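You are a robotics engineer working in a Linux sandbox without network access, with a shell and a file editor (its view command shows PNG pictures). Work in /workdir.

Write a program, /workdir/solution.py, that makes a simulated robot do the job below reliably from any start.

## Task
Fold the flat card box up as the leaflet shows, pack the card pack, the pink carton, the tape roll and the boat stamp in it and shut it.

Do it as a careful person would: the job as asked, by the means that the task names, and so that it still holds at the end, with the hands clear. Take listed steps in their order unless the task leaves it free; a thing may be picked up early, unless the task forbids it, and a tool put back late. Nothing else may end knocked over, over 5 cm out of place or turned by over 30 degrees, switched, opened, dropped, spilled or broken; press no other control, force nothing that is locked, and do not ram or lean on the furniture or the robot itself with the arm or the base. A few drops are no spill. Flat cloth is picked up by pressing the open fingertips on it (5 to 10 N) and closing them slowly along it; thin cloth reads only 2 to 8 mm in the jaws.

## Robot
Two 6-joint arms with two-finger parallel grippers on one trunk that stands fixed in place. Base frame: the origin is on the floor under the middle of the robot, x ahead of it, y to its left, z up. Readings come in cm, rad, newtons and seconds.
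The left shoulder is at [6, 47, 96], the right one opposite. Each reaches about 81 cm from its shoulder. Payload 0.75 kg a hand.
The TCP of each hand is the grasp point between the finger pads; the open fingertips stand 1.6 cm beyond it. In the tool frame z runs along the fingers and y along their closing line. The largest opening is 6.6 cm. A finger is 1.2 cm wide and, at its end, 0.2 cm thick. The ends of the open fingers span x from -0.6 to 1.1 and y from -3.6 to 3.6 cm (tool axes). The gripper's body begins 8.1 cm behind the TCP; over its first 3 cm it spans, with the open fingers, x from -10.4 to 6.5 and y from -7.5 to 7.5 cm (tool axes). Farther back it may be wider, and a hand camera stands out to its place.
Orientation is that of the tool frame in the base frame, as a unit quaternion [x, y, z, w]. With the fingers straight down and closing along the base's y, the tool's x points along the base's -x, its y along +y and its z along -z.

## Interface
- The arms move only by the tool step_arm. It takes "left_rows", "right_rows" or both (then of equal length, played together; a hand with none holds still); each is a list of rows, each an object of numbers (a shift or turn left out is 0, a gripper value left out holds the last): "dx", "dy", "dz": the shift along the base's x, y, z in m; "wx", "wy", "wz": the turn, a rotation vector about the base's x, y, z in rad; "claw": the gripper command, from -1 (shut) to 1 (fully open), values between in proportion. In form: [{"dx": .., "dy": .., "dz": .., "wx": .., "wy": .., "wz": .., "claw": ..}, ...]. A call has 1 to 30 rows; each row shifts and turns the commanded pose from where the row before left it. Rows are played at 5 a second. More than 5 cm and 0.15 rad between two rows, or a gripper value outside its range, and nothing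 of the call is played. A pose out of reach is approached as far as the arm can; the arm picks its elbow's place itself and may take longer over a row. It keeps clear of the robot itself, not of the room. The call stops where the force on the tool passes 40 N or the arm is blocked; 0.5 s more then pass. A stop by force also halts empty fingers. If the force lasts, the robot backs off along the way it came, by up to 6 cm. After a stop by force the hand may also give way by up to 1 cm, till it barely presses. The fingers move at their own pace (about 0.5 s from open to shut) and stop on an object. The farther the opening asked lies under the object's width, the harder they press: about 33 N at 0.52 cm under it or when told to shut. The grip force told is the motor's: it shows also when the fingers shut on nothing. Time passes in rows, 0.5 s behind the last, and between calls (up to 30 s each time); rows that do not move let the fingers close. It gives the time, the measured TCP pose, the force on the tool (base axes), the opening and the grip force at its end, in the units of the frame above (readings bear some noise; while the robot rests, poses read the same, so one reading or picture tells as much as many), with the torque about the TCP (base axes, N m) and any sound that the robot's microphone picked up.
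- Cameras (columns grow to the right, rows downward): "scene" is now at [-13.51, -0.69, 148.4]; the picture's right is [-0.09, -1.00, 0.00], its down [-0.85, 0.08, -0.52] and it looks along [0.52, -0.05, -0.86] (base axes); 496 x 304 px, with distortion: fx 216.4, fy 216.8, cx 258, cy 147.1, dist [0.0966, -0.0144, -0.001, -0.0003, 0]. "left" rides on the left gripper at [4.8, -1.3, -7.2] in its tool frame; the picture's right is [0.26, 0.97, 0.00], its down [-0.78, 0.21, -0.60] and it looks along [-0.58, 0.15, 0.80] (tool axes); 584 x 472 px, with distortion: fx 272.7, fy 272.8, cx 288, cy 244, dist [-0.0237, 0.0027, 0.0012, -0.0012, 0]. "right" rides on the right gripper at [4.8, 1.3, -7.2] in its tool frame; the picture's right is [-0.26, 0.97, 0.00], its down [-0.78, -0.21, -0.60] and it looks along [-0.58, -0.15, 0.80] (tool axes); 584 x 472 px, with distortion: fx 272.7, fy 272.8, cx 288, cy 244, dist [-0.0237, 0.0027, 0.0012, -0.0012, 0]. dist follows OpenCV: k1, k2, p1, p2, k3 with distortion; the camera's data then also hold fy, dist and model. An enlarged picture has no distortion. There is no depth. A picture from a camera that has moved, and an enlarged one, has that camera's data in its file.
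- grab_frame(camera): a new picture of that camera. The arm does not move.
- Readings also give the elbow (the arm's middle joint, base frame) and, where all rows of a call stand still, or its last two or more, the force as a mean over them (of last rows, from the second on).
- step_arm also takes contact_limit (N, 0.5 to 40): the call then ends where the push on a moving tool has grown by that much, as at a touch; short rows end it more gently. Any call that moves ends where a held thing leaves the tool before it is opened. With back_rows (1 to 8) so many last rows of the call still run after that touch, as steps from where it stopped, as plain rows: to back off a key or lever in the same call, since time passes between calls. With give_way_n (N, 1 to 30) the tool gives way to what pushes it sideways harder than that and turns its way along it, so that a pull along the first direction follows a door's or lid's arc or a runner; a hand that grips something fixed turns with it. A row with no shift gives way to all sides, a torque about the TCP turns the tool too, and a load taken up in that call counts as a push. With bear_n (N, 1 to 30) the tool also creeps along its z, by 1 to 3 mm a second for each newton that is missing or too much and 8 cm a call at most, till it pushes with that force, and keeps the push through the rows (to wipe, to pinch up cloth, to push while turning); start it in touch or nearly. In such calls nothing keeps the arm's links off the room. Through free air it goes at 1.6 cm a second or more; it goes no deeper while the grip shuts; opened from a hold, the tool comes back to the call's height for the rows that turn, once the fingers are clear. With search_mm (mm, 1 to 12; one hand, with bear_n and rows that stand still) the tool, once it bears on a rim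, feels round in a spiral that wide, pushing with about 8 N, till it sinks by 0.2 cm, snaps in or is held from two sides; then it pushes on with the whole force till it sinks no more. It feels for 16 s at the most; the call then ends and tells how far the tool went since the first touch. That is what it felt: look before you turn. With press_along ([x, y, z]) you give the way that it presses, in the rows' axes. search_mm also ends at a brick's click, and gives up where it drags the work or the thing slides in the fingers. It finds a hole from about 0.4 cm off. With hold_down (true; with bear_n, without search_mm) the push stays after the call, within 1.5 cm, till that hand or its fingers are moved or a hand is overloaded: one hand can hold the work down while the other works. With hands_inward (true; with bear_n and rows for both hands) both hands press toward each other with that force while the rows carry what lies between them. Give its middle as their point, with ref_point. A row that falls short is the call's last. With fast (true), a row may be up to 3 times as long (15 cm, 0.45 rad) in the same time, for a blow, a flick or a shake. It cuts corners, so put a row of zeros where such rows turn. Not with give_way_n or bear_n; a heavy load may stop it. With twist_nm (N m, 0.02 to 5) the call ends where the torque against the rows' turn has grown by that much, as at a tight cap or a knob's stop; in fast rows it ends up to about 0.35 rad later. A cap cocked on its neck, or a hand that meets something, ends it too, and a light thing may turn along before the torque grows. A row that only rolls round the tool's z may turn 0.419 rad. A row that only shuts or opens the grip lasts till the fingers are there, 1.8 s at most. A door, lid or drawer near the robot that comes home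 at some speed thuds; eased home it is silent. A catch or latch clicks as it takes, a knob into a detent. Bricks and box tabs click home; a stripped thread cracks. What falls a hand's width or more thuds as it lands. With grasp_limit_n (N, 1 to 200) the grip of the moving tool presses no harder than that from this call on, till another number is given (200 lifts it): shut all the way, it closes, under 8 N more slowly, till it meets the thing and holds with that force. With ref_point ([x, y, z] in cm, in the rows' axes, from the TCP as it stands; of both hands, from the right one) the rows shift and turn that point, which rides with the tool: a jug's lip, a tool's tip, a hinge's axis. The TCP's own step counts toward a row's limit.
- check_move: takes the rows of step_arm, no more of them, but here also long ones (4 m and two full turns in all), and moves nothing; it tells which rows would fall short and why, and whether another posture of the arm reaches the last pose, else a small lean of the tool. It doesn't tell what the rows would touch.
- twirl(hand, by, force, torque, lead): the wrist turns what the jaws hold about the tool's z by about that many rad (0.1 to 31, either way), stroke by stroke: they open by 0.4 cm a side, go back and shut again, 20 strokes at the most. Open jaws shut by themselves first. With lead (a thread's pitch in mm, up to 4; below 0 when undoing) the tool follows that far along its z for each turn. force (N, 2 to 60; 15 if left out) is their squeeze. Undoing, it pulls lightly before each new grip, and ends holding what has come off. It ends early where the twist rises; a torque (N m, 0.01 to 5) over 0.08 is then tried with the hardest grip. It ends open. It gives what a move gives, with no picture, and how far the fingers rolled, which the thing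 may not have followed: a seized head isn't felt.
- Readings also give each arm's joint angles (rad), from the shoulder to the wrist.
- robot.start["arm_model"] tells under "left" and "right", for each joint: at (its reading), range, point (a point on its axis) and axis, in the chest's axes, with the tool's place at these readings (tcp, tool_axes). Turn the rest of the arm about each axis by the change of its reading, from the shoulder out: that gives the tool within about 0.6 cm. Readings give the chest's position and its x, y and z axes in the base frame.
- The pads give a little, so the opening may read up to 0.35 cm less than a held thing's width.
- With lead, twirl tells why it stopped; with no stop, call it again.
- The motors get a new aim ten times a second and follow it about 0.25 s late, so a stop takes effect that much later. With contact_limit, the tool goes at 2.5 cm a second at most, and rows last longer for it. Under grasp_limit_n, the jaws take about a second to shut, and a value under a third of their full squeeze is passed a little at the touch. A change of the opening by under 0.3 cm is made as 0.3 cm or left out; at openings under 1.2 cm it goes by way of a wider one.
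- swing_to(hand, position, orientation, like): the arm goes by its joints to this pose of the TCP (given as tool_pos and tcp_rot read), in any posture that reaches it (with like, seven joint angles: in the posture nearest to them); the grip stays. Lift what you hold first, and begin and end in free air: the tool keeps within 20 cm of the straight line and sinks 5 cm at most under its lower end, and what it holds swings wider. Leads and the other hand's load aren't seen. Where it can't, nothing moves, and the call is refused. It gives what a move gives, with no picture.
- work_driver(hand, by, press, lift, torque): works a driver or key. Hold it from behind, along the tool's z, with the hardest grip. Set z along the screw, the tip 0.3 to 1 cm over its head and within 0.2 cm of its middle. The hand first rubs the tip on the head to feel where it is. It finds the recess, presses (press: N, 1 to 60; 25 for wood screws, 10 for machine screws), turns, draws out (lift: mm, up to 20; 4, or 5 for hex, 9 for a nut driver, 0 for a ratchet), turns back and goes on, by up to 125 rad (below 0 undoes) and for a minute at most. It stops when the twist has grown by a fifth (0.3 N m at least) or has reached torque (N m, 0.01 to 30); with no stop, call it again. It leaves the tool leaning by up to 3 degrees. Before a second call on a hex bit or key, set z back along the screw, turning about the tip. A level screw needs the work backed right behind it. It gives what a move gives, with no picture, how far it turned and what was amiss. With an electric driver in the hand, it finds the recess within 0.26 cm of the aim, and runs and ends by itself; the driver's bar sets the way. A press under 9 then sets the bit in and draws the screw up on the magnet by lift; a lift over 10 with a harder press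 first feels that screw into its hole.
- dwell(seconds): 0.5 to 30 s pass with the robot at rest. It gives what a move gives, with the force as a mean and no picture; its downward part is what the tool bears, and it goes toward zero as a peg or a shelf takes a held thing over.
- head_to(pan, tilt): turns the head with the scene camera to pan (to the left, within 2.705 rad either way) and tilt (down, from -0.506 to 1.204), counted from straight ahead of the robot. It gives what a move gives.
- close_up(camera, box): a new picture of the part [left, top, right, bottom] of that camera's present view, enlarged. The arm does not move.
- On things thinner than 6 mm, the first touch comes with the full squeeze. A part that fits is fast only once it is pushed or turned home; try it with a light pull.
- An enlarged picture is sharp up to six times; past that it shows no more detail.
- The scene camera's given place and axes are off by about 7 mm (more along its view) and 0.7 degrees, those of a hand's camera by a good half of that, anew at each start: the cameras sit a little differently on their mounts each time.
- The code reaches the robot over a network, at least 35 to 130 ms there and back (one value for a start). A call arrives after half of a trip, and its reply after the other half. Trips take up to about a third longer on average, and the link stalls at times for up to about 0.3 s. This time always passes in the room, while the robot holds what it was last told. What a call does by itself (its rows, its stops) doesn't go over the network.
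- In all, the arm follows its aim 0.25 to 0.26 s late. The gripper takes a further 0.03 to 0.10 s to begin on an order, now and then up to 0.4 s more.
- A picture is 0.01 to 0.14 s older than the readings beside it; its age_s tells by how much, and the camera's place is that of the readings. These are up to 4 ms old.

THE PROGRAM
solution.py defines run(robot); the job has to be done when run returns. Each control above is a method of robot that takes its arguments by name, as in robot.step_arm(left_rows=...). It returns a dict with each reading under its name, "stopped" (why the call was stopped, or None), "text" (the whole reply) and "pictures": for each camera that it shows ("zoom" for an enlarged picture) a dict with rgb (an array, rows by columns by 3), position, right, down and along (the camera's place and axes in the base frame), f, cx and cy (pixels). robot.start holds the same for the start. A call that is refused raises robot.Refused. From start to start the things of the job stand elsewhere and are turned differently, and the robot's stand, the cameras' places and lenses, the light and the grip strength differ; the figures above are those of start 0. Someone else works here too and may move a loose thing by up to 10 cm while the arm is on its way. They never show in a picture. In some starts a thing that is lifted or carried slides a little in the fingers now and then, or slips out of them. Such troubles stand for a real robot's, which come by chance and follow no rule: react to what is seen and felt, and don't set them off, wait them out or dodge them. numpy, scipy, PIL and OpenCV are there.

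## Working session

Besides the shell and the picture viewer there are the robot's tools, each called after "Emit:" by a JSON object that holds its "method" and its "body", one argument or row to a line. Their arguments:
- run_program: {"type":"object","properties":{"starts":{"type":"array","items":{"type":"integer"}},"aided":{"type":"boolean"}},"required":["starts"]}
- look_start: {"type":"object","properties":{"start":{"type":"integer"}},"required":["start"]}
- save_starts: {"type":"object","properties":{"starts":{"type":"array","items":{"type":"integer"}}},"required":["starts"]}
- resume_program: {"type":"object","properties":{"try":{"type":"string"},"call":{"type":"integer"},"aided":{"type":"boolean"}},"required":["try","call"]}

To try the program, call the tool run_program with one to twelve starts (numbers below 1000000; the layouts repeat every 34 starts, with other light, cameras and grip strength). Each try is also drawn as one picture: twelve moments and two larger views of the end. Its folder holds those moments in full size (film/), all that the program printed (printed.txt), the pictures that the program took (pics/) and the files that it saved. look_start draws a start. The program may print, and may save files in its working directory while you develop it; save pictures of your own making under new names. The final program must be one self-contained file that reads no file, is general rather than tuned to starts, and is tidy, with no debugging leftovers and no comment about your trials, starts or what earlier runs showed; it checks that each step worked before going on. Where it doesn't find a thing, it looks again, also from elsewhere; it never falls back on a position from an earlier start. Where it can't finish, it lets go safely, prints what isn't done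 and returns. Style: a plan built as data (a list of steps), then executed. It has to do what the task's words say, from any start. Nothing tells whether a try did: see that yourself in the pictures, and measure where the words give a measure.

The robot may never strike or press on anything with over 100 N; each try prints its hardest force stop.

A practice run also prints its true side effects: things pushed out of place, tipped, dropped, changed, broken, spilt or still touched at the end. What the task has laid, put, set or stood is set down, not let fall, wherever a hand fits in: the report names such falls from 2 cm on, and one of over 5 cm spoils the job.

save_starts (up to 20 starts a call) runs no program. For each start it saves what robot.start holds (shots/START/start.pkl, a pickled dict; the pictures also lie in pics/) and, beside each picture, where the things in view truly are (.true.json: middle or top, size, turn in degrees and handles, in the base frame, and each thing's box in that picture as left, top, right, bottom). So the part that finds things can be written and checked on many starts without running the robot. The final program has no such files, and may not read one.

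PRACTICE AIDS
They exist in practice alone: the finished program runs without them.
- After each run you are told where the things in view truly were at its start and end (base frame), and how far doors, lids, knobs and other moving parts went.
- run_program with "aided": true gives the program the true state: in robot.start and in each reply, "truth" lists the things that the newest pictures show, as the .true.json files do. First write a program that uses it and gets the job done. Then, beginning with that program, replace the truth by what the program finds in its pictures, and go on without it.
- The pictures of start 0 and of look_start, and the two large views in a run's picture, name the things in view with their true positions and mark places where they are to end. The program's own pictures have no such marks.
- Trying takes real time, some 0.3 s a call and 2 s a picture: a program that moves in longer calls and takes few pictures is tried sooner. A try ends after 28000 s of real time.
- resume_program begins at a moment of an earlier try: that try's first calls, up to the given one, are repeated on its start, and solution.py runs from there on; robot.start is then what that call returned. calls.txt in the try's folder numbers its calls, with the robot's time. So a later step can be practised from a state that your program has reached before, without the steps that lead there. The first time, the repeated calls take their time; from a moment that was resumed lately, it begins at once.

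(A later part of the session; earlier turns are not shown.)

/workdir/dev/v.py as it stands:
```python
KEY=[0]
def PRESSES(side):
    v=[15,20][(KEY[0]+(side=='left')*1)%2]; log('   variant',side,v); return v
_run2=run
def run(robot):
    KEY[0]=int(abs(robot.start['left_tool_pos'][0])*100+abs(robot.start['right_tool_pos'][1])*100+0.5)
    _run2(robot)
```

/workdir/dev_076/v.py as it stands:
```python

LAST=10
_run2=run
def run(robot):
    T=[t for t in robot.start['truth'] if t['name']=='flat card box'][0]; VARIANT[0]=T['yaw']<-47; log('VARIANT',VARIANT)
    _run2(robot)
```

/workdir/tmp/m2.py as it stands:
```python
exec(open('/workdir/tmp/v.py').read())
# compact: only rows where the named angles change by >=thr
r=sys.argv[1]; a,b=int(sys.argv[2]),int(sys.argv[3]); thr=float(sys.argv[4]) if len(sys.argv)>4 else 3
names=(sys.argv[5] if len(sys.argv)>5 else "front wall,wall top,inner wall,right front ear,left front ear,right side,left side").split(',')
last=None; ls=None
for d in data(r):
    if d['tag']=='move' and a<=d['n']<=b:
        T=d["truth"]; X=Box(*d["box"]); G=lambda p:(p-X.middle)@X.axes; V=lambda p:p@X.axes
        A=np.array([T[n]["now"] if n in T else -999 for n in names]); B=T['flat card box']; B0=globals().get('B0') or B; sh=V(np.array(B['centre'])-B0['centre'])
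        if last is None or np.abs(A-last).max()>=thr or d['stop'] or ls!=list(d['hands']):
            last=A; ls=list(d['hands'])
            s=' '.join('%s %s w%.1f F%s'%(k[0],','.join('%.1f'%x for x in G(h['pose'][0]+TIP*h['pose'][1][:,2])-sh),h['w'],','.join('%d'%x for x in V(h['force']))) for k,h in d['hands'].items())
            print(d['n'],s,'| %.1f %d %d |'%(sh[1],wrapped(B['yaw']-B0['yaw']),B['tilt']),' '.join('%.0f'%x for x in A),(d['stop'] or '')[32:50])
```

```bash
cd /workdir; R=$(ls runs | tail -1); cat runs/$R/log.txt | cut -c1-160;  N="back wall,lid,lid flap"; python3 tmp/m2.py $R 1140 1230 0 "$N"
```

```text
STEP shut the lid 1141
   first [0.  0.1 0. ] ((0, 0, 1), (0, 55, 1))
   first [0.  0.1 0. ] ((0, 0, 1), (0, 55, 1))
   first [0.  0.1 0. ] ((0, 0, 1), (0, 55, 1))
   first [0.   0.01 0.  ] ((0, 0, 1), (0, 45, 1))
   first [0.  0.1 0. ] ((0, 0, 1), (0, 55, 1))
   first [0.   0.12 0.  ] ((0, 0, 1), (0, 55, 1))
   first [0.   0.43 0.  ] ((0, 0, 1), (1.5, 45, 1))
   first [0.   0.28 0.  ] ((0, 0, 1), (1.5, 45, 1))
   first [0.   0.03 0.  ] ((0, 0, 1), (0, 45, 1))
   first [0.   0.96 0.  ] ((0, 0, 1), (1.5, 45, 1))
   first [0.  0.1 0. ] ((0, 0, 1), (0, 55, 1))
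   first [0. 0. 0.] ((0, 0, 1), (0, 45, 1))
   first [0.  0.2 0. ] ((0, 0, 1), (1.5, 45, 1))
   first [0.   0.03 0.  ] ((0, 0, 1), (0, 45, 1))
   first [0. 0. 0.] ((0, 0, 1), (0, 45, 1))
   first [0.  0.1 0. ] ((0, 0, 1), (0, 55, 1))
   first [0.   0.05 0.  ] ((0, 0, 1), (0, 45, 1))
   first [0.   0.65 0.  ] ((0, 0, 1), (1.5, 45, 1))
   first [0.  0.1 0. ] ((0, 0, 1), (0, 55, 1))
   first [0. 0. 0.] ((0, 0, 1), (0, 45, 1))
   first [0.01 0.49 0.  ] ((0, 0, 1), (1.5, 55, 1))
   first [0.  0.1 0. ] ((0, 0, 1), (0, 55, 1))
   first [0. 0. 0.] ((0, 0, 1), (0, 45, 1))
   first [0.   0.04 0.  ] ((0, 0, 1), (0, 45, 1))
   first [0.   0.04 0.  ] ((0, 0, 1), (0, 45, 1))
   cost 0.81 [0.   0.22 0.77] ((0, 0, 1), (0, 33, 15, 1))
   confirm 0.63
  look 1172 0.64 [33.5  2.5] -9 err [-0.4  0.2] 0 bw:90 lid:66 flap:57
  look 1182 0.59 [33.9  2.2] -9 err [-0.4  0.2] -0 bw:90 lid:61 flap:59
  look 1187 0.64 [33.4  1.6] -9 err [-0.3  0.2] 0 bw:90 lid:60 flap:57
   STOP 1198 stopped in row 1 (right hand): the held thing left the tool; the commanded pose is now the
  look 1217 0.68 [33.2 -0.3] -11 err [-0.4  0.1] 1 bw:50 lid:47 flap:83
STEP shut the lid 1217
   first [0.  0.1 0. ] ((0, 0, 1), (0, 55, 1))
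   first [0.  0.1 0. ] ((0, 0, 1), (0, 55, 1))
   first [0.  0.1 0. ] ((0, 0, 1), (0, 55, 1))
   first [0.   0.01 0.  ] ((0, 0, 1), (0, 45, 1))
   first [0.  0.1 0. ] ((0, 0, 1), (0, 55, 1))
   first [0.   0.12 0.  ] ((0, 0, 1), (0, 55, 1))
   first [0.   0.43 0.  ] ((0, 0, 1), (1.5, 45, 1))
   first [0.   0.28 0.  ] ((0, 0, 1), (1.5, 45, 1))
   first [0.   0.03 0.  ] ((0, 0, 1), (0, 45, 1))
   first [0.   0.96 0.  ] ((0, 0, 1), (1.5, 45, 1))
   first [0.  0.1 0. ] ((0, 0, 1), (0, 55, 1))
   first [0. 0. 0.] ((0, 0, 1), (0, 45, 1))
   first [0.  0.2 0. ] ((0, 0, 1), (1.5, 45, 1))
   first [0.   0.03 0.  ] ((0, 0, 1), (0, 45, 1))
   first [0. 0. 0.] ((0, 0, 1), (0, 45, 1))
   first [0.  0.1 0. ] ((0, 0, 1), (0, 55, 1))
   first [0.   0.05 0.  ] ((0, 0, 1), (0, 45, 1))
   first [0.   0.65 0.  ] ((0, 0, 1), (1.5, 45, 1))
   first [0.  0.1 0. ] ((0, 0, 1), (0, 55, 1))
   first [0. 0. 0.] ((0, 0, 1), (0, 45, 1))
   first [0.   0.49 0.  ] ((0, 0, 1), (1.5, 55, 1))
   first [0.  0.1 0. ] ((0, 0, 1), (0, 55, 1))
   first [0. 0. 0.] ((0, 0, 1), (0, 45, 1))
  bring [34.63  2.  ] -17 cost 1.07
   carry right 0.30 2 2
   confirm 0.64
  look 1232 0.69 [34.4  2. ] -15 err [-0.4  0.2] 1 
   first [0.  0.1 0. ] ((0, 0, 1), (0, 55, 1))
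   first [0.  0.1 0. ] ((0, 0, 1), (0, 55, 1))
   first [0.  0.1 0. ] ((0, 0, 1), (0, 55, 1))
   first [0.   0.01 0.  ] ((0, 0, 1), (0, 45, 1))
   first [0.  0.1 0. ] ((0, 0, 1), (0, 55, 1))
   first [0.   0.12 0.  ] ((0, 0, 1), (0, 55, 1))
   first [0.   0.43 0.  ] ((0, 0, 1), (1.5, 45, 1))
   first [0.   0.28 0.  ] ((0, 0, 1), (1.5, 45, 1))
   first [0.   0.03 0.  ] ((0, 0, 1), (0, 45, 1))
   first [0.   0.96 0.  ] ((0, 0, 1), (1.5, 45, 1))
   first [0.  0.1 0. ] ((0, 0, 1), (0, 55, 1))
   first [0. 0. 0.] ((0, 0, 1), (0, 45, 1))
   first [0.  0.2 0. ] ((0, 0, 1), (1.5, 45, 1))
   first [0.   0.03 0.  ] ((0, 0, 1), (0, 45, 1))
   first [0. 0. 0.] ((0, 0, 1), (0, 45, 1))
   first [0.  0.1 0. ] ((0, 0, 1), (0, 55, 1))
   first [0.   0.05 0.  ] ((0, 0, 1), (0, 45, 1))
   first [0.   0.65 0.  ] ((0, 0, 1), (1.5, 45, 1))
   first [0.  0.1 0. ] ((0, 0, 1), (0, 55, 1))
   first [0. 0. 0.] ((0, 0, 1), (0, 45, 1))
   first [0.   0.49 0.  ] ((0, 0, 1), (1.5, 55, 1))
   first [0.  0.1 0. ] ((0, 0, 1), (0, 55, 1))
   first [0. 0. 0.] ((0, 0, 1), (0, 45, 1))
   first [0.  0.1 0. ] ((0, 0, 1), (0, 55, 1))
   cost 1.07 [0.   0.22 0.92] ((0, 0, 1), (0, 33, 15, 1))
   confirm 0.64
  look 1258 0.66 [34.6  2.5] -16 err [-0.4  0.1] 0 bw:86 lid:72 flap:78
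  look 1268 0.63 [34.8  2.4] -16 err [-0.3  0.2] 0 bw:90 lid:64 flap:79
  look 1273 0.65 [34.1  1.8] -15 err [-0.4  0.2] 1 bw:89 lid:64 flap:76
   STOP 1282 stopped in row 1 (right hand): the held thing left the tool; the commanded pose is now the
  look 1304 0.67 [34.5 -1. ] -16 err [-0.4  0.1] 0 bw:50 lid:48 flap:85
STEP shut the lid 1304
   first [0.  0.1 0. ] ((0, 0, 1), (0, 55, 1))
   first [0.  0.1 0. ] ((0, 0, 1), (0, 55, 1))
   first [0.  0.1 0. ] ((0, 0, 1), (0, 55, 1))
   first [0.   0.01 0.  ] ((0, 0, 1), (0, 45, 1))
   first [0.  0.1 0. ] ((0, 0, 1), (0, 55, 1))
   first [0.   0.12 0.  ] ((0, 0, 1), (0, 55, 1))
   first [0.   0.43 0.  ] ((0, 0, 1), (1.5, 45, 1))
   first [0.   0.28 0.  ] ((0, 0, 1), (1.5, 45, 1))
   first [0.   0.03 0.  ] ((0, 0, 1), (0, 45, 1))
   first [0.   0.96 0.  ] ((0, 0, 1), (1.5, 45, 1))
   first [0.  0.1 0. ] ((0, 0, 1), (0, 55, 1))
   first [0. 0. 0.] ((0, 0, 1), (0, 45, 1))
   first [0.  0.2 0. ] ((0, 0, 1), (1.5, 45, 1))
   first [0.   0.03 0.  ] ((0, 0, 1), (0, 45, 1))
   first [0. 0. 0.] ((0, 0, 1), (0, 45, 1))
   first [0.  0.1 0. ] ((0, 0, 1), (0, 55, 1))
   first [0.   0.05 0.  ] ((0, 0, 1), (0, 45, 1))
   first [0.   0.65 0.  ] ((0, 0, 1), (1.5, 45, 1))
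   first [0.  0.1 0. ] ((0, 0, 1), (0, 55, 1))
   first [0. 0. 0.] ((0, 0, 1), (0, 45, 1))
   first [0.   0.49 0.  ] ((0, 0, 1), (1.5, 55, 1))
   first [0.  0.1 0. ] ((0, 0, 1), (0, 55, 1))
   first [0. 0. 0.] ((0, 0, 1), (0, 45, 1))
  bring [34.63  2.  ] -17 cost 1.12
   carry right 0.54 2 2
   confirm 0.64
  look 1320 0.69 [34.4  1.7] -16 err [-0.4  0.1] -0 
   first [0.  0.1 0. ] ((0, 0, 1), (0, 55, 1))
   first [0.  0.1 0. ] ((0, 0, 1), (0, 55, 1))
   first [0.  0.1 0. ] ((0, 0, 1), (0, 55, 1))
   first [0.   0.01 0.  ] ((0, 0, 1), (0, 45, 1))
   first [0.  0.1 0. ] ((0, 0, 1), (0, 55, 1))
   first [0.   0.12 0.  ] ((0, 0, 1), (0, 55, 1))
   first [0.   0.43 0.  ] ((0, 0, 1), (1.5, 45, 1))
   first [0.   0.28 0.  ] ((0, 0, 1), (1.5, 45, 1))
   first [0.   0.03 0.  ] ((0, 0, 1), (0, 45, 1))
   first [0.   0.96 0.  ] ((0, 0, 1), (1.5, 45, 1))
   first [0.  0.1 0. ] ((0, 0, 1), (0, 55, 1))
   first [0. 0. 0.] ((0, 0, 1), (0, 45, 1))
   first [0.  0.2 0. ] ((0, 0, 1), (1.5, 45, 1))
   first [0.   0.03 0.  ] ((0, 0, 1), (0, 45, 1))
   first [0. 0. 0.] ((0, 0, 1), (0, 45, 1))
   first [0.  0.1 0. ] ((0, 0, 1), (0, 55, 1))
   first [0.   0.05 0.  ] ((0, 0, 1), (0, 45, 1))
   first [0.   0.65 0.  ] ((0, 0, 1), (1.5, 45, 1))
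   first [0.  0.1 0. ] ((0, 0, 1), (0, 55, 1))
   first [0. 0. 0.] ((0, 0, 1), (0, 45, 1))
   first [0.   0.49 0.  ] ((0, 0, 1), (1.5, 55, 1))
   first [0.  0.1 0. ] ((0, 0, 1), (0, 55, 1))
   first [0. 0. 0.] ((0, 0, 1), (0, 45, 1))
   first [0.  0.1 0. ] ((0, 0, 1), (0, 55, 1))
   cost 1.12 [0.   0.22 0.95] ((0, 0, 1), (0, 33, 15, 1))
   confirm 0.64
  look 1343 0.67 [34.7  2.1] -16 err [-0.4  0.1] -0 bw:85 lid:73 flap:81
  look 1353 0.58 [34.9  1.9] -16 err [-0.3  0.1] 1 bw:89 lid:65 flap:81
  look 1358 0.66 [34.4  1.3] -16 err [-0.3  0.1] 0 bw:89 lid:63 flap:80
   STOP 1366 stopped in row 1 (right hand): the held thing left the tool; the commanded pose is now the
   STOP 1369 stopped in row 1 (right hand): the held thing left the tool; the commanded pose is now the
  look 1389 0.67 [34.4  0. ] -18 err [-0.4  0.1] 0 bw:50 lid:49 flap:87(82)
STEP shut the lid 1389
   first [0.  0.1 0. ] ((0, 0, 1), (0, 55, 1))
   first [0.  0.1 0. ] ((0, 0, 1), (0, 55, 1))
   first [0.  0.1 0. ] ((0, 0, 1), (0, 55, 1))
   first [0.   0.01 0.  ] ((0, 0, 1), (0, 45, 1))
   first [0.  0.1 0. ] ((0, 0, 1), (0, 55, 1))
   first [0.   0.12 0.  ] ((0, 0, 1), (0, 55, 1))
   first [0.   0.43 0.  ] ((0, 0, 1), (1.5, 45, 1))
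   first [0.   0.28 0.  ] ((0, 0, 1), (1.5, 45, 1))
   first [0.   0.03 0.  ] ((0, 0, 1), (0, 45, 1))
   first [0.   0.96 0.  ] ((0, 0, 1), (1.5, 45, 1))
   first [0.  0.1 0. ] ((0, 0, 1), (0, 55, 1))
   first [0. 0. 0.] ((0, 0, 1), (0, 45, 1))
   first [0.  0.2 0. ] ((0, 0, 1), (1.5, 45, 1))
   first [0.   0.03 0.  ] ((0, 0, 1), (0, 45, 1))
   first [0. 0. 0.] ((0, 0, 1), (0, 45, 1))
   first [0.  0.1 0. ] ((0, 0, 1), (0, 55, 1))
   first [0.   0.05 0.  ] ((0, 0, 1), (0, 45, 1))
   first [0.   0.65 0.  ] ((0, 0, 1), (1.5, 45, 1))
   first [0.  0.1 0. ] ((0, 0, 1), (0, 55, 1))
   first [0. 0. 0.] ((0, 0, 1), (0, 45, 1))
   first [0.   0.49 0.  ] ((0, 0, 1), (1.5, 55, 1))
   first [0.  0.1 0. ] ((0, 0, 1), (0, 55, 1))
   first [0. 0. 0.] ((0, 0, 1), (0, 45, 1))
   first [0.  0.1 0. ] ((0, 0, 1), (0, 55, 1))
   first [0.  0.1 0. ] ((0, 0, 1), (0, 55, 1))
   cost 1.17 [0.   0.22 0.98] ((0, 0, 1), (0, 33, 15, 1))
   confirm 0.63
  look 1413 0.68 [34.5  0.4] -18 err [-0.4  0.1] 0 bw:83 lid:76 flap:80
  look 1424 0.62 [34.6  0.5] -18 err [-0.4  0.2] 0 bw:89 lid:70 flap:78
  look 1429 0.65 [34.6  0.5] -18 err [-0.4  0.2] 0 bw:89 lid:72 flap:78
  look 1452 0.67 [33.8 -1.2] -19 err [-0.4  0.2] 0 bw:50 lid:52 flap:84
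STEP shut the lid 1452
   first [0.  0.1 0. ] ((0, 0, 1), (0, 55, 1))
   first [0.  0.1 0. ] ((0, 0, 1), (0, 55, 1))
   first [0.  0.1 0. ] ((0, 0, 1), (0, 55, 1))
   first [0.   0.01 0.  ] ((0, 0, 1), (0, 45, 1))
   first [0.  0.1 0. ] ((0, 0, 1), (0, 55, 1))
   first [0.   0.12 0.  ] ((0, 0, 1), (0, 55, 1))
   first [0.   0.43 0.  ] ((0, 0, 1), (1.5, 45, 1))
   first [0.   0.28 0.  ] ((0, 0, 1), (1.5, 45, 1))
   first [0.   0.03 0.  ] ((0, 0, 1), (0, 45, 1))
   first [0.   0.96 0.  ] ((0, 0, 1), (1.5, 45, 1))
   first [0.  0.1 0. ] ((0, 0, 1), (0, 55, 1))
   first [0. 0. 0.] ((0, 0, 1), (0, 45, 1))
   first [0.  0.2 0. ] ((0, 0, 1), (1.5, 45, 1))
   first [0.   0.03 0.  ] ((0, 0, 1), (0, 45, 1))
   first [0. 0. 0.] ((0, 0, 1), (0, 45, 1))
   first [0.  0.1 0. ] ((0, 0, 1), (0, 55, 1))
   first [0.   0.05 0.  ] ((0, 0, 1), (0, 45, 1))
   first [0.   0.65 0.  ] ((0, 0, 1), (1.5, 45, 1))
   first [0.  0.1 0. ] ((0, 0, 1), (0, 55, 1))
   first [0. 0. 0.] ((0, 0, 1), (0, 45, 1))
   first [0.   0.49 0.  ] ((0, 0, 1), (1.5, 55, 1))
   first [0.  0.1 0. ] ((0, 0, 1), (0, 55, 1))
   first [0. 0. 0.] ((0, 0, 1), (0, 45, 1))
  bring [34.63  2.  ] -17 cost 1.09
   carry right 1.24 2 2
   confirm 0.64
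  look 1470 0.68 [34.6  1.3] -18 err [-0.4  0.1] 0 
   first [0.  0.1 0. ] ((0, 0, 1), (0, 55, 1))
   first [0.  0.1 0. ] ((0, 0, 1), (0, 55, 1))
   first [0.  0.1 0. ] ((0, 0, 1), (0, 55, 1))
   first [0.   0.01 0.  ] ((0, 0, 1), (0, 45, 1))
   first [0.  0.1 0. ] ((0, 0, 1), (0, 55, 1))
   first [0.   0.12 0.  ] ((0, 0, 1), (0, 55, 1))
   first [0.   0.43 0.  ] ((0, 0, 1), (1.5, 45, 1))
   first [0.   0.28 0.  ] ((0, 0, 1), (1.5, 45, 1))
   first [0.   0.03 0.  ] ((0, 0, 1), (0, 45, 1))
   first [0.   0.96 0.  ] ((0, 0, 1), (1.5, 45, 1))
   first [0.  0.1 0. ] ((0, 0, 1), (0, 55, 1))
   first [0. 0. 0.] ((0, 0, 1), (0, 45, 1))
   first [0.  0.2 0. ] ((0, 0, 1), (1.5, 45, 1))
   first [0.   0.03 0.  ] ((0, 0, 1), (0, 45, 1))
   first [0. 0. 0.] ((0, 0, 1), (0, 45, 1))
   first [0.  0.1 0. ] ((0, 0, 1), (0, 55, 1))
   first [0.   0.05 0.  ] ((0, 0, 1), (0, 45, 1))
   first [0.   0.65 0.  ] ((0, 0, 1), (1.5, 45, 1))
   first [0.  0.1 0. ] ((0, 0, 1), (0, 55, 1))
   first [0. 0. 0.] ((0, 0, 1), (0, 45, 1))
   first [0.   0.49 0.  ] ((0, 0, 1), (1.5, 55, 1))
   first [0.  0.1 0. ] ((0, 0, 1), (0, 55, 1))
   first [0. 0. 0.] ((0, 0, 1), (0, 45, 1))
   first [0.  0.1 0. ] ((0, 0, 1), (0, 55, 1))
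   cost 1.09 [0.   0.22 0.93] ((0, 0, 1), (0, 33, 15, 1))
   confirm 0.63
  look 1491 0.68 [35.   1.6] -18 err [-0.4  0.2] 0 bw:83 lid:76 flap:81
  TROUBLE the lid isn't half shut
  look 1509 0.67 [34.8  0.8] -18 err [-0.4  0.1] 0 bw:51 lid:52 flap:84
STEP shut the lid 1509
   first [0.  0.1 0. ] ((0, 0, 1), (0, 55, 1))
   first [0.  0.1 0. ] ((0, 0, 1), (0, 55, 1))
   first [0.  0.1 0. ] ((0, 0, 1), (0, 55, 1))
   first [0.   0.01 0.  ] ((0, 0, 1), (0, 45, 1))
   first [0.  0.1 0. ] ((0, 0, 1), (0, 55, 1))
   first [0.   0.12 0.  ] ((0, 0, 1), (0, 55, 1))
   first [0.   0.43 0.  ] ((0, 0, 1), (1.5, 45, 1))
   first [0.   0.28 0.  ] ((0, 0, 1), (1.5, 45, 1))
   first [0.   0.03 0.  ] ((0, 0, 1), (0, 45, 1))
   first [0.   0.96 0.  ] ((0, 0, 1), (1.5, 45, 1))
   first [0.  0.1 0. ] ((0, 0, 1), (0, 55, 1))
   first [0. 0. 0.] ((0, 0, 1), (0, 45, 1))
   first [0.  0.2 0. ] ((0, 0, 1), (1.5, 45, 1))
   first [0.   0.03 0.  ] ((0, 0, 1), (0, 45, 1))
   first [0. 0. 0.] ((0, 0, 1), (0, 45, 1))
   first [0.  0.1 0. ] ((0, 0, 1), (0, 55, 1))
   first [0.   0.05 0.  ] ((0, 0, 1), (0, 45, 1))
   first [0.   0.65 0.  ] ((0, 0, 1), (1.5, 45, 1))
   first [0.  0.1 0. ] ((0, 0, 1), (0, 55, 1))
   first [0. 0. 0.] ((0, 0, 1), (0, 45, 1))
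   first [0.   0.49 0.  ] ((0, 0, 1), (1.5, 55, 1))
   first [0.  0.1 0. ] ((0, 0, 1), (0, 55, 1))
   first [0. 0. 0.] ((0, 0, 1), (0, 45, 1))
   first [0.  0.1 0. ] ((0, 0, 1), (0, 55, 1))
   first [0.  0.1 0. ] ((0, 0, 1), (0, 55, 1))
   cost 1.10 [0.   0.22 0.94] ((0, 0, 1), (0, 33, 15, 1))
   confirm 0.60
  look 1529 0.67 [34.9  1.2] -18 err [-0.4  0.1] 0 bw:84 lid:74 flap:81
  look 1539 0.61 [35.2  1.1] -18 err [-0.3  0.2] 0 bw:90 lid:63 flap:80
  look 1544 0.64 [34.6  0.3] -17 err [-0.4  0.1] 1 bw:86 lid:67 flap:79
  look 1580 0.68 [34.5 -0.9] -18 err [-0.4  0.1] 0 bw:49 lid:52 flap:91(83)
Traceback (most recent call last):
  File "solution.py", line 2417, in run
    if 'RESUME' in globals() and robot.start['time_s']>1: resume(robot,*RESUME[min(RESUME,key=lambda t:abs(t-robot.start['time_s']))])
                                                          ~~~~~~^^^^^^^^^^^^^^^^^^^^^^^^^^^^^^^^^^^^^^^^^^^^^^^^^^^^^^^^^^^^^^^^^^^^^^
  File "solution.py", line 2414, in resume
    for step in PLAN[first:last]: perform(b,step)
                                  ~~~~~~~^^^^^^^^
  File "solution.py", line 2404, in perform
    DATA.append(dict(tag='state',n=b.n,step=PLAN.index(step),state=state(b))); _perform(b,step,*a)
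                                                                               ~~~~~~~~^^^^^^^^^^^
  File "solution.py", line 2342, in perform
    raise Trouble("it has failed again and again")
<run_path>.Trouble: it has failed again and again

end 716 cpu 107 {'grab_frame': (72, 46), 'step_arm': (334, 546), 'close_up': (34, 18)}
1142 l 0.3,26.2,9.2 w0.0 F-5,0,2 | 0.0 0 0 | 32 -0 60 
1143 r 0.8,-9.7,10.3 w5.5 F-3,-4,2 | 0.0 0 0 | 32 -0 60 
1144 r -0.7,-7.7,6.8 w5.5 F-3,-5,3 | 0.0 0 0 | 32 -0 60 
1148 r -0.1,-8.5,3.0 w5.5 F0,1,2 | 0.0 0 0 | 32 -0 60 
1149 r 0.0,-8.6,3.0 w5.5 F2,3,-2 | 0.0 0 0 | 32 -0 60 
1150 r 0.2,-7.5,2.9 w5.5 F-3,-5,3 | 0.3 0 0 | 32 -0 60 
1151 r 0.1,-7.6,2.8 w5.5 F0,0,-3 | 0.3 0 0 | 32 -0 60 
1152 r 0.1,-7.6,3.7 w5.5 F3,3,-6 | 0.7 1 0 | 32 -0 60 
1153 r -0.1,-7.9,2.9 w5.5 F0,0,2 | 0.7 1 0 | 32 -0 60 
1154 l 0.1,24.3,9.4 w0.0 F6,0,-4 | 0.7 1 0 | 32 -0 60 
1155 l 0.1,24.3,9.4 w0.0 F3,0,-1 | 0.7 1 0 | 32 -0 60 
1156 l -0.1,24.3,9.3 w0.0 F1,0,2 | 0.7 1 0 | 32 -0 60 
1157 l 0.3,20.0,5.3 w0.0 F-3,0,2 | 0.7 1 0 | 32 -0 60 
1158 l 0.3,17.7,8.9 w0.0 F0,0,-6 | 0.7 1 0 | 32 0 60 
1159 l 0.3,15.6,11.0 w0.0 F0,0,-6 | 0.7 0 0 | 32 2 60 
1160 l 0.2,13.5,12.1 w0.0 F1,0,-4 | 0.7 1 0 | 32 3 60 
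1161 l 0.2,11.6,12.8 w0.0 F0,0,-4 | 0.2 0 0 | 32 4 60 
1162 l -0.0,9.4,12.7 w0.0 F-5,3,1 | 0.2 0 0 | 76 5 60 
1163 l 0.1,7.5,12.3 w0.0 F-5,4,3 | 0.2 0 0 | 84 6 60 
1164 l 0.2,5.7,11.6 w0.0 F-5,4,3 | 0.2 0 0 | 91 8 60 
1165 l 0.1,4.5,10.8 w0.0 F-6,6,3 | 0.1 0 0 | 91 20 60 
1166 l 0.0,3.1,10.0 w0.0 F-5,5,3 | 0.1 0 0 | 91 34 60 
1167 l 0.0,2.0,9.1 w0.0 F-5,6,0 | 0.1 0 0 | 91 45 60 
1168 l 0.1,0.8,8.5 w0.0 F-7,7,0 | 0.1 0 0 | 91 56 60 
1169 l 0.2,-0.0,7.5 w0.0 F-7,8,2 | 0.1 0 0 | 91 64 60 
1173 l -0.4,4.6,6.7 w6.3 F6,-7,-2 | 0.2 0 0 | 90 63 60 
1174 l -0.3,5.0,6.4 w6.3 F6,-5,-1 | 0.2 0 0 | 91 64 60 
1175 l -0.1,5.2,6.3 w6.3 F-2,1,0 | 0.2 0 0 | 91 64 60 
1176 l 0.2,4.3,4.9 w6.6 F6,-2,-3 | 0.1 0 0 | 91 68 60 
1177 l -0.2,4.6,5.1 w6.6 F0,0,-4 | 0.1 0 0 | 90 66 60 
1178 l -0.3,4.6,5.1 w6.6 F0,1,-3 | 0.1 0 0 | 91 65 60 
1179 l -0.0,4.4,5.3 w6.0 F1,6,6 | -0.1 0 0 | 91 60 60 
1183 r 0.1,-10.4,6.0 w5.5 F3,5,-5 | -0.8 0 0 | 91 59 60 
1184 r 1.6,-6.1,14.1 w5.1 F-5,-6,0 | -0.8 0 0 | 91 60 60 
1188 r 0.1,-4.5,12.2 w5.1 F-4,-6,2 | -0.8 0 0 | 91 60 60 
1189 l 0.0,4.7,5.7 w6.0 F0,3,4 r 0.4,-2.7,10.7 w4.2 F-5,-10,3 | -2.4 0 0 | 90 56 104 
1190 l -0.0,5.0,5.5 w5.9 F-4,4,0 r 0.4,-2.6,10.7 w4.2 F-3,-8,3 | -2.4 0 0 | 85 62 96 
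1191 l 0.4,5.0,5.8 w6.0 F-3,6,0 r 0.4,-2.5,10.6 w4.2 F-3,-8,2 | -2.5 0 0 | 85 62 96 
1192 l 0.7,5.1,5.9 w6.0 F-3,5,-2 r 0.3,-2.4,10.1 w4.2 F-2,-9,4 | -2.4 0 0 | 84 65 106 
1193 l 0.7,5.1,5.9 w6.0 F-2,5,-4 r 0.3,-2.2,10.1 w4.2 F-2,-8,4 | -2.4 0 0 | 84 64 108 
1194 l 0.9,5.2,6.0 w6.0 F-1,3,-3 r 0.2,-1.9,10.1 w4.2 F-3,-8,2 | -2.6 -1 0 | 84 61 112 
1195 l 1.0,5.1,6.2 w5.9 F2,1,-3 r -0.1,-1.4,9.5 w3.8 F-3,-6,1 | -2.7 -1 0 | 84 55 113 
1196 l 0.8,4.9,6.4 w5.9 F4,0,-4 r -0.1,-1.2,9.6 w3.8 F-2,-3,1 | -2.8 -1 0 | 86 52 116 
1197 l 0.8,4.9,6.5 w5.9 F5,-4,-4 r -0.1,-1.3,9.6 w3.8 F-2,-2,1 | -2.8 -1 0 | 85 52 112 
1198 l 0.7,5.2,6.3 w5.9 F-1,0,0 r -0.1,-1.6,9.0 w3.1 F1,0,0 | -2.9 -1 0 | 85 58 130 he held thing left
1199 l -0.7,7.4,4.5 w5.9 F-5,3,3 r -0.1,-1.3,8.9 w3.1 F-4,-5,4 | -2.7 -1 0 | 81 63 129 
1200 l 0.1,6.7,4.9 w5.9 F-1,0,3 r -0.1,-1.3,8.9 w3.1 F0,0,2 | -2.7 -1 0 | 81 63 129 
1201 l 0.0,6.4,5.1 w5.9 F1,0,1 r -0.1,-2.0,8.2 w2.3 F2,2,2 | -2.7 -1 0 | 86 66 141 
1202 l -0.0,6.4,5.1 w5.9 F0,0,0 r -0.1,-1.9,8.2 w2.3 F1,0,2 | -2.7 -1 0 | 85 66 141 
1203 l -0.4,6.1,4.7 w5.9 F-6,4,2 r -0.1,-2.3,7.5 w2.3 F1,1,3 | -2.2 -1 0 | 84 72 140 
1204 l -0.2,5.8,4.9 w5.9 F-4,4,2 r -0.1,-2.5,7.2 w2.3 F1,0,2 | -2.2 -1 0 | 85 73 139 
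1205 l -0.1,5.7,4.4 w5.9 F-5,6,1 r -0.1,-2.8,6.0 w2.3 F0,0,4 | -2.1 -1 0 | 86 80 138 
1206 l 0.1,5.5,4.5 w5.9 F0,0,0 r -0.1,-3.0,5.8 w2.3 F2,1,2 | -2.1 -1 0 | 87 80 138 
1207 l -0.0,5.7,4.4 w5.9 F-6,5,3 | -2.1 -1 0 | 87 80 138 
1208 r 1.4,-7.3,9.3 w2.5 F5,5,-6 | -2.1 -1 0 | 89 76 96 
1209 l -0.0,5.6,4.5 w5.9 F-6,7,8 | -2.2 -1 0 | 89 80 95 
1210 l 0.3,8.4,10.4 w5.9 F0,0,-4 | -2.5 -2 0 | 64 52 80 
1211 l -12.8,43.8,23.5 w6.6 F6,0,0 | -2.6 -3 0 | 64 46 80 
1212 l -11.3,31.3,23.0 w6.6 F0,0,2 | -2.6 -3 0 | 64 46 80 
1213 r 0.6,-33.1,21.3 w6.6 F4,2,0 | -2.6 -3 0 | 51 46 80 
1214 l -9.7,35.1,20.5 w6.6 F5,1,1 | -2.6 -3 0 | 51 46 80 
1218 r 10.5,-7.3,15.4 w3.0 F-5,-5,0 | -2.6 -3 0 | 51 46 80 
1219 r 7.7,2.4,10.9 w3.0 F-5,-7,2 | -2.6 -3 0 | 51 46 80 
1223 r 8.8,1.5,7.4 w3.0 F1,1,2 | -2.6 -3 0 | 51 46 80 
1224 r 8.6,1.6,5.5 w3.0 F0,1,3 | -2.6 -3 0 | 51 46 80 
1225 r 8.6,3.7,2.4 w0.2 F-4,-7,6 | -2.4 -3 0 | 51 46 80 
1226 r 8.3,0.5,5.9 w2.0 F5,9,-4 | -0.2 -7 0 | 51 46 80 
1227 r 7.8,-1.2,12.5 w2.0 F5,8,-2 | -0.2 -7 0 | 51 46 80 
1228 r 4.9,-27.1,20.9 w6.6 F6,3,-1 | -0.2 -7 0 | 51 46 80 
1229 r 0.3,-31.8,20.8 w6.6 F5,3,0 | -0.2 -7 0 | 51 46 80 
```

```bash
cd /workdir; ls; ls dev tmp; wc -l dev/*.py; cat bx.sh; cat dev/v.py; cat dev/r.py | cut -c1-300 | head -30
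```

```text
__pycache__
b.sh
bx.sh
dev
dev_074
dev_076
last.sh
lg.sh
mont.py
pics
runs
shots
solution.py
start0
tmp
vis.py
dev:
box.py
cal.py
calib.py
core.py
dbg.py
e.py
fold.py
looks.py
main.py
moves.py
old
pack.py
plan.py
r.py
room.py
sight.py
spot.py
steps.py
v.py
x.py
y.py

tmp:
a.png
an1.py
an2.py
b.png
b1.py
c1.py
c2.py
c3.py
cal_033_start1.pkl
cal_033_start2.pkl
cal_033_start42.pkl
d1.py
e1.py
e2.py
e3.py
e4.py
e5.py
ed.py
g1.py
g2.py
g3.py
g4.py
g5.py
g6.py
g7.py
geo.py
h1.py
k.py
k2.py
k3.py
k4.py
l1.py
l2.py
log.txt
m.py
m0.png
m1.png
m2.png
m2.py
mk.py
o0
o1
off.py
ov.py
p1.py
p2.py
q.py
r.py
r1.py
rs.py
s1.py
s2.py
s3.py
sight_old.py
t1.py
t2.py
t3.py
t4.py
t5.py
t6.py
t7.py
t8.py
v.py
w1.py
w2.py
w3.py
w4.py
w5.py
   102 dev/box.py
     1 dev/cal.py
   111 dev/calib.py
   282 dev/core.py
    66 dev/dbg.py
    18 dev/e.py
   311 dev/fold.py
   166 dev/looks.py
   151 dev/main.py
   158 dev/moves.py
    71 dev/pack.py
   181 dev/plan.py
     2 dev/r.py
    38 dev/room.py
   277 dev/sight.py
    87 dev/spot.py
   421 dev/steps.py
     7 dev/v.py
    78 dev/x.py
    56 dev/y.py
  2584 total
cd /workdir; ./b.sh core box sight calib room pack spot plan fold moves looks steps main dbg "$@"
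KEY=[0]
def PRESSES(side):
    v=[15,20][(KEY[0]+(side=='left')*1)%2]; log('   variant',side,v); return v
_run2=run
def run(robot):
    KEY[0]=int(abs(robot.start['left_tool_pos'][0])*100+abs(robot.start['right_tool_pos'][1])*100+0.5)
    _run2(robot)

RESUME={2169.5: ({'errors': [[-0.012932, 0.006846, 0.01007, 0.05022, 0.007318, -0.02101, -0.012379, -0.116166, -0.057835, 0.003341, 0.000682, -0.091159, 0.23568, -0.171396, -0.000715, 0.00321, -0.000576], [0.008303, -0.000461, 0.010908, -0.020053, -0.008338, 0.012478, 0.012435, 0.116149, 0.007212, 0
```

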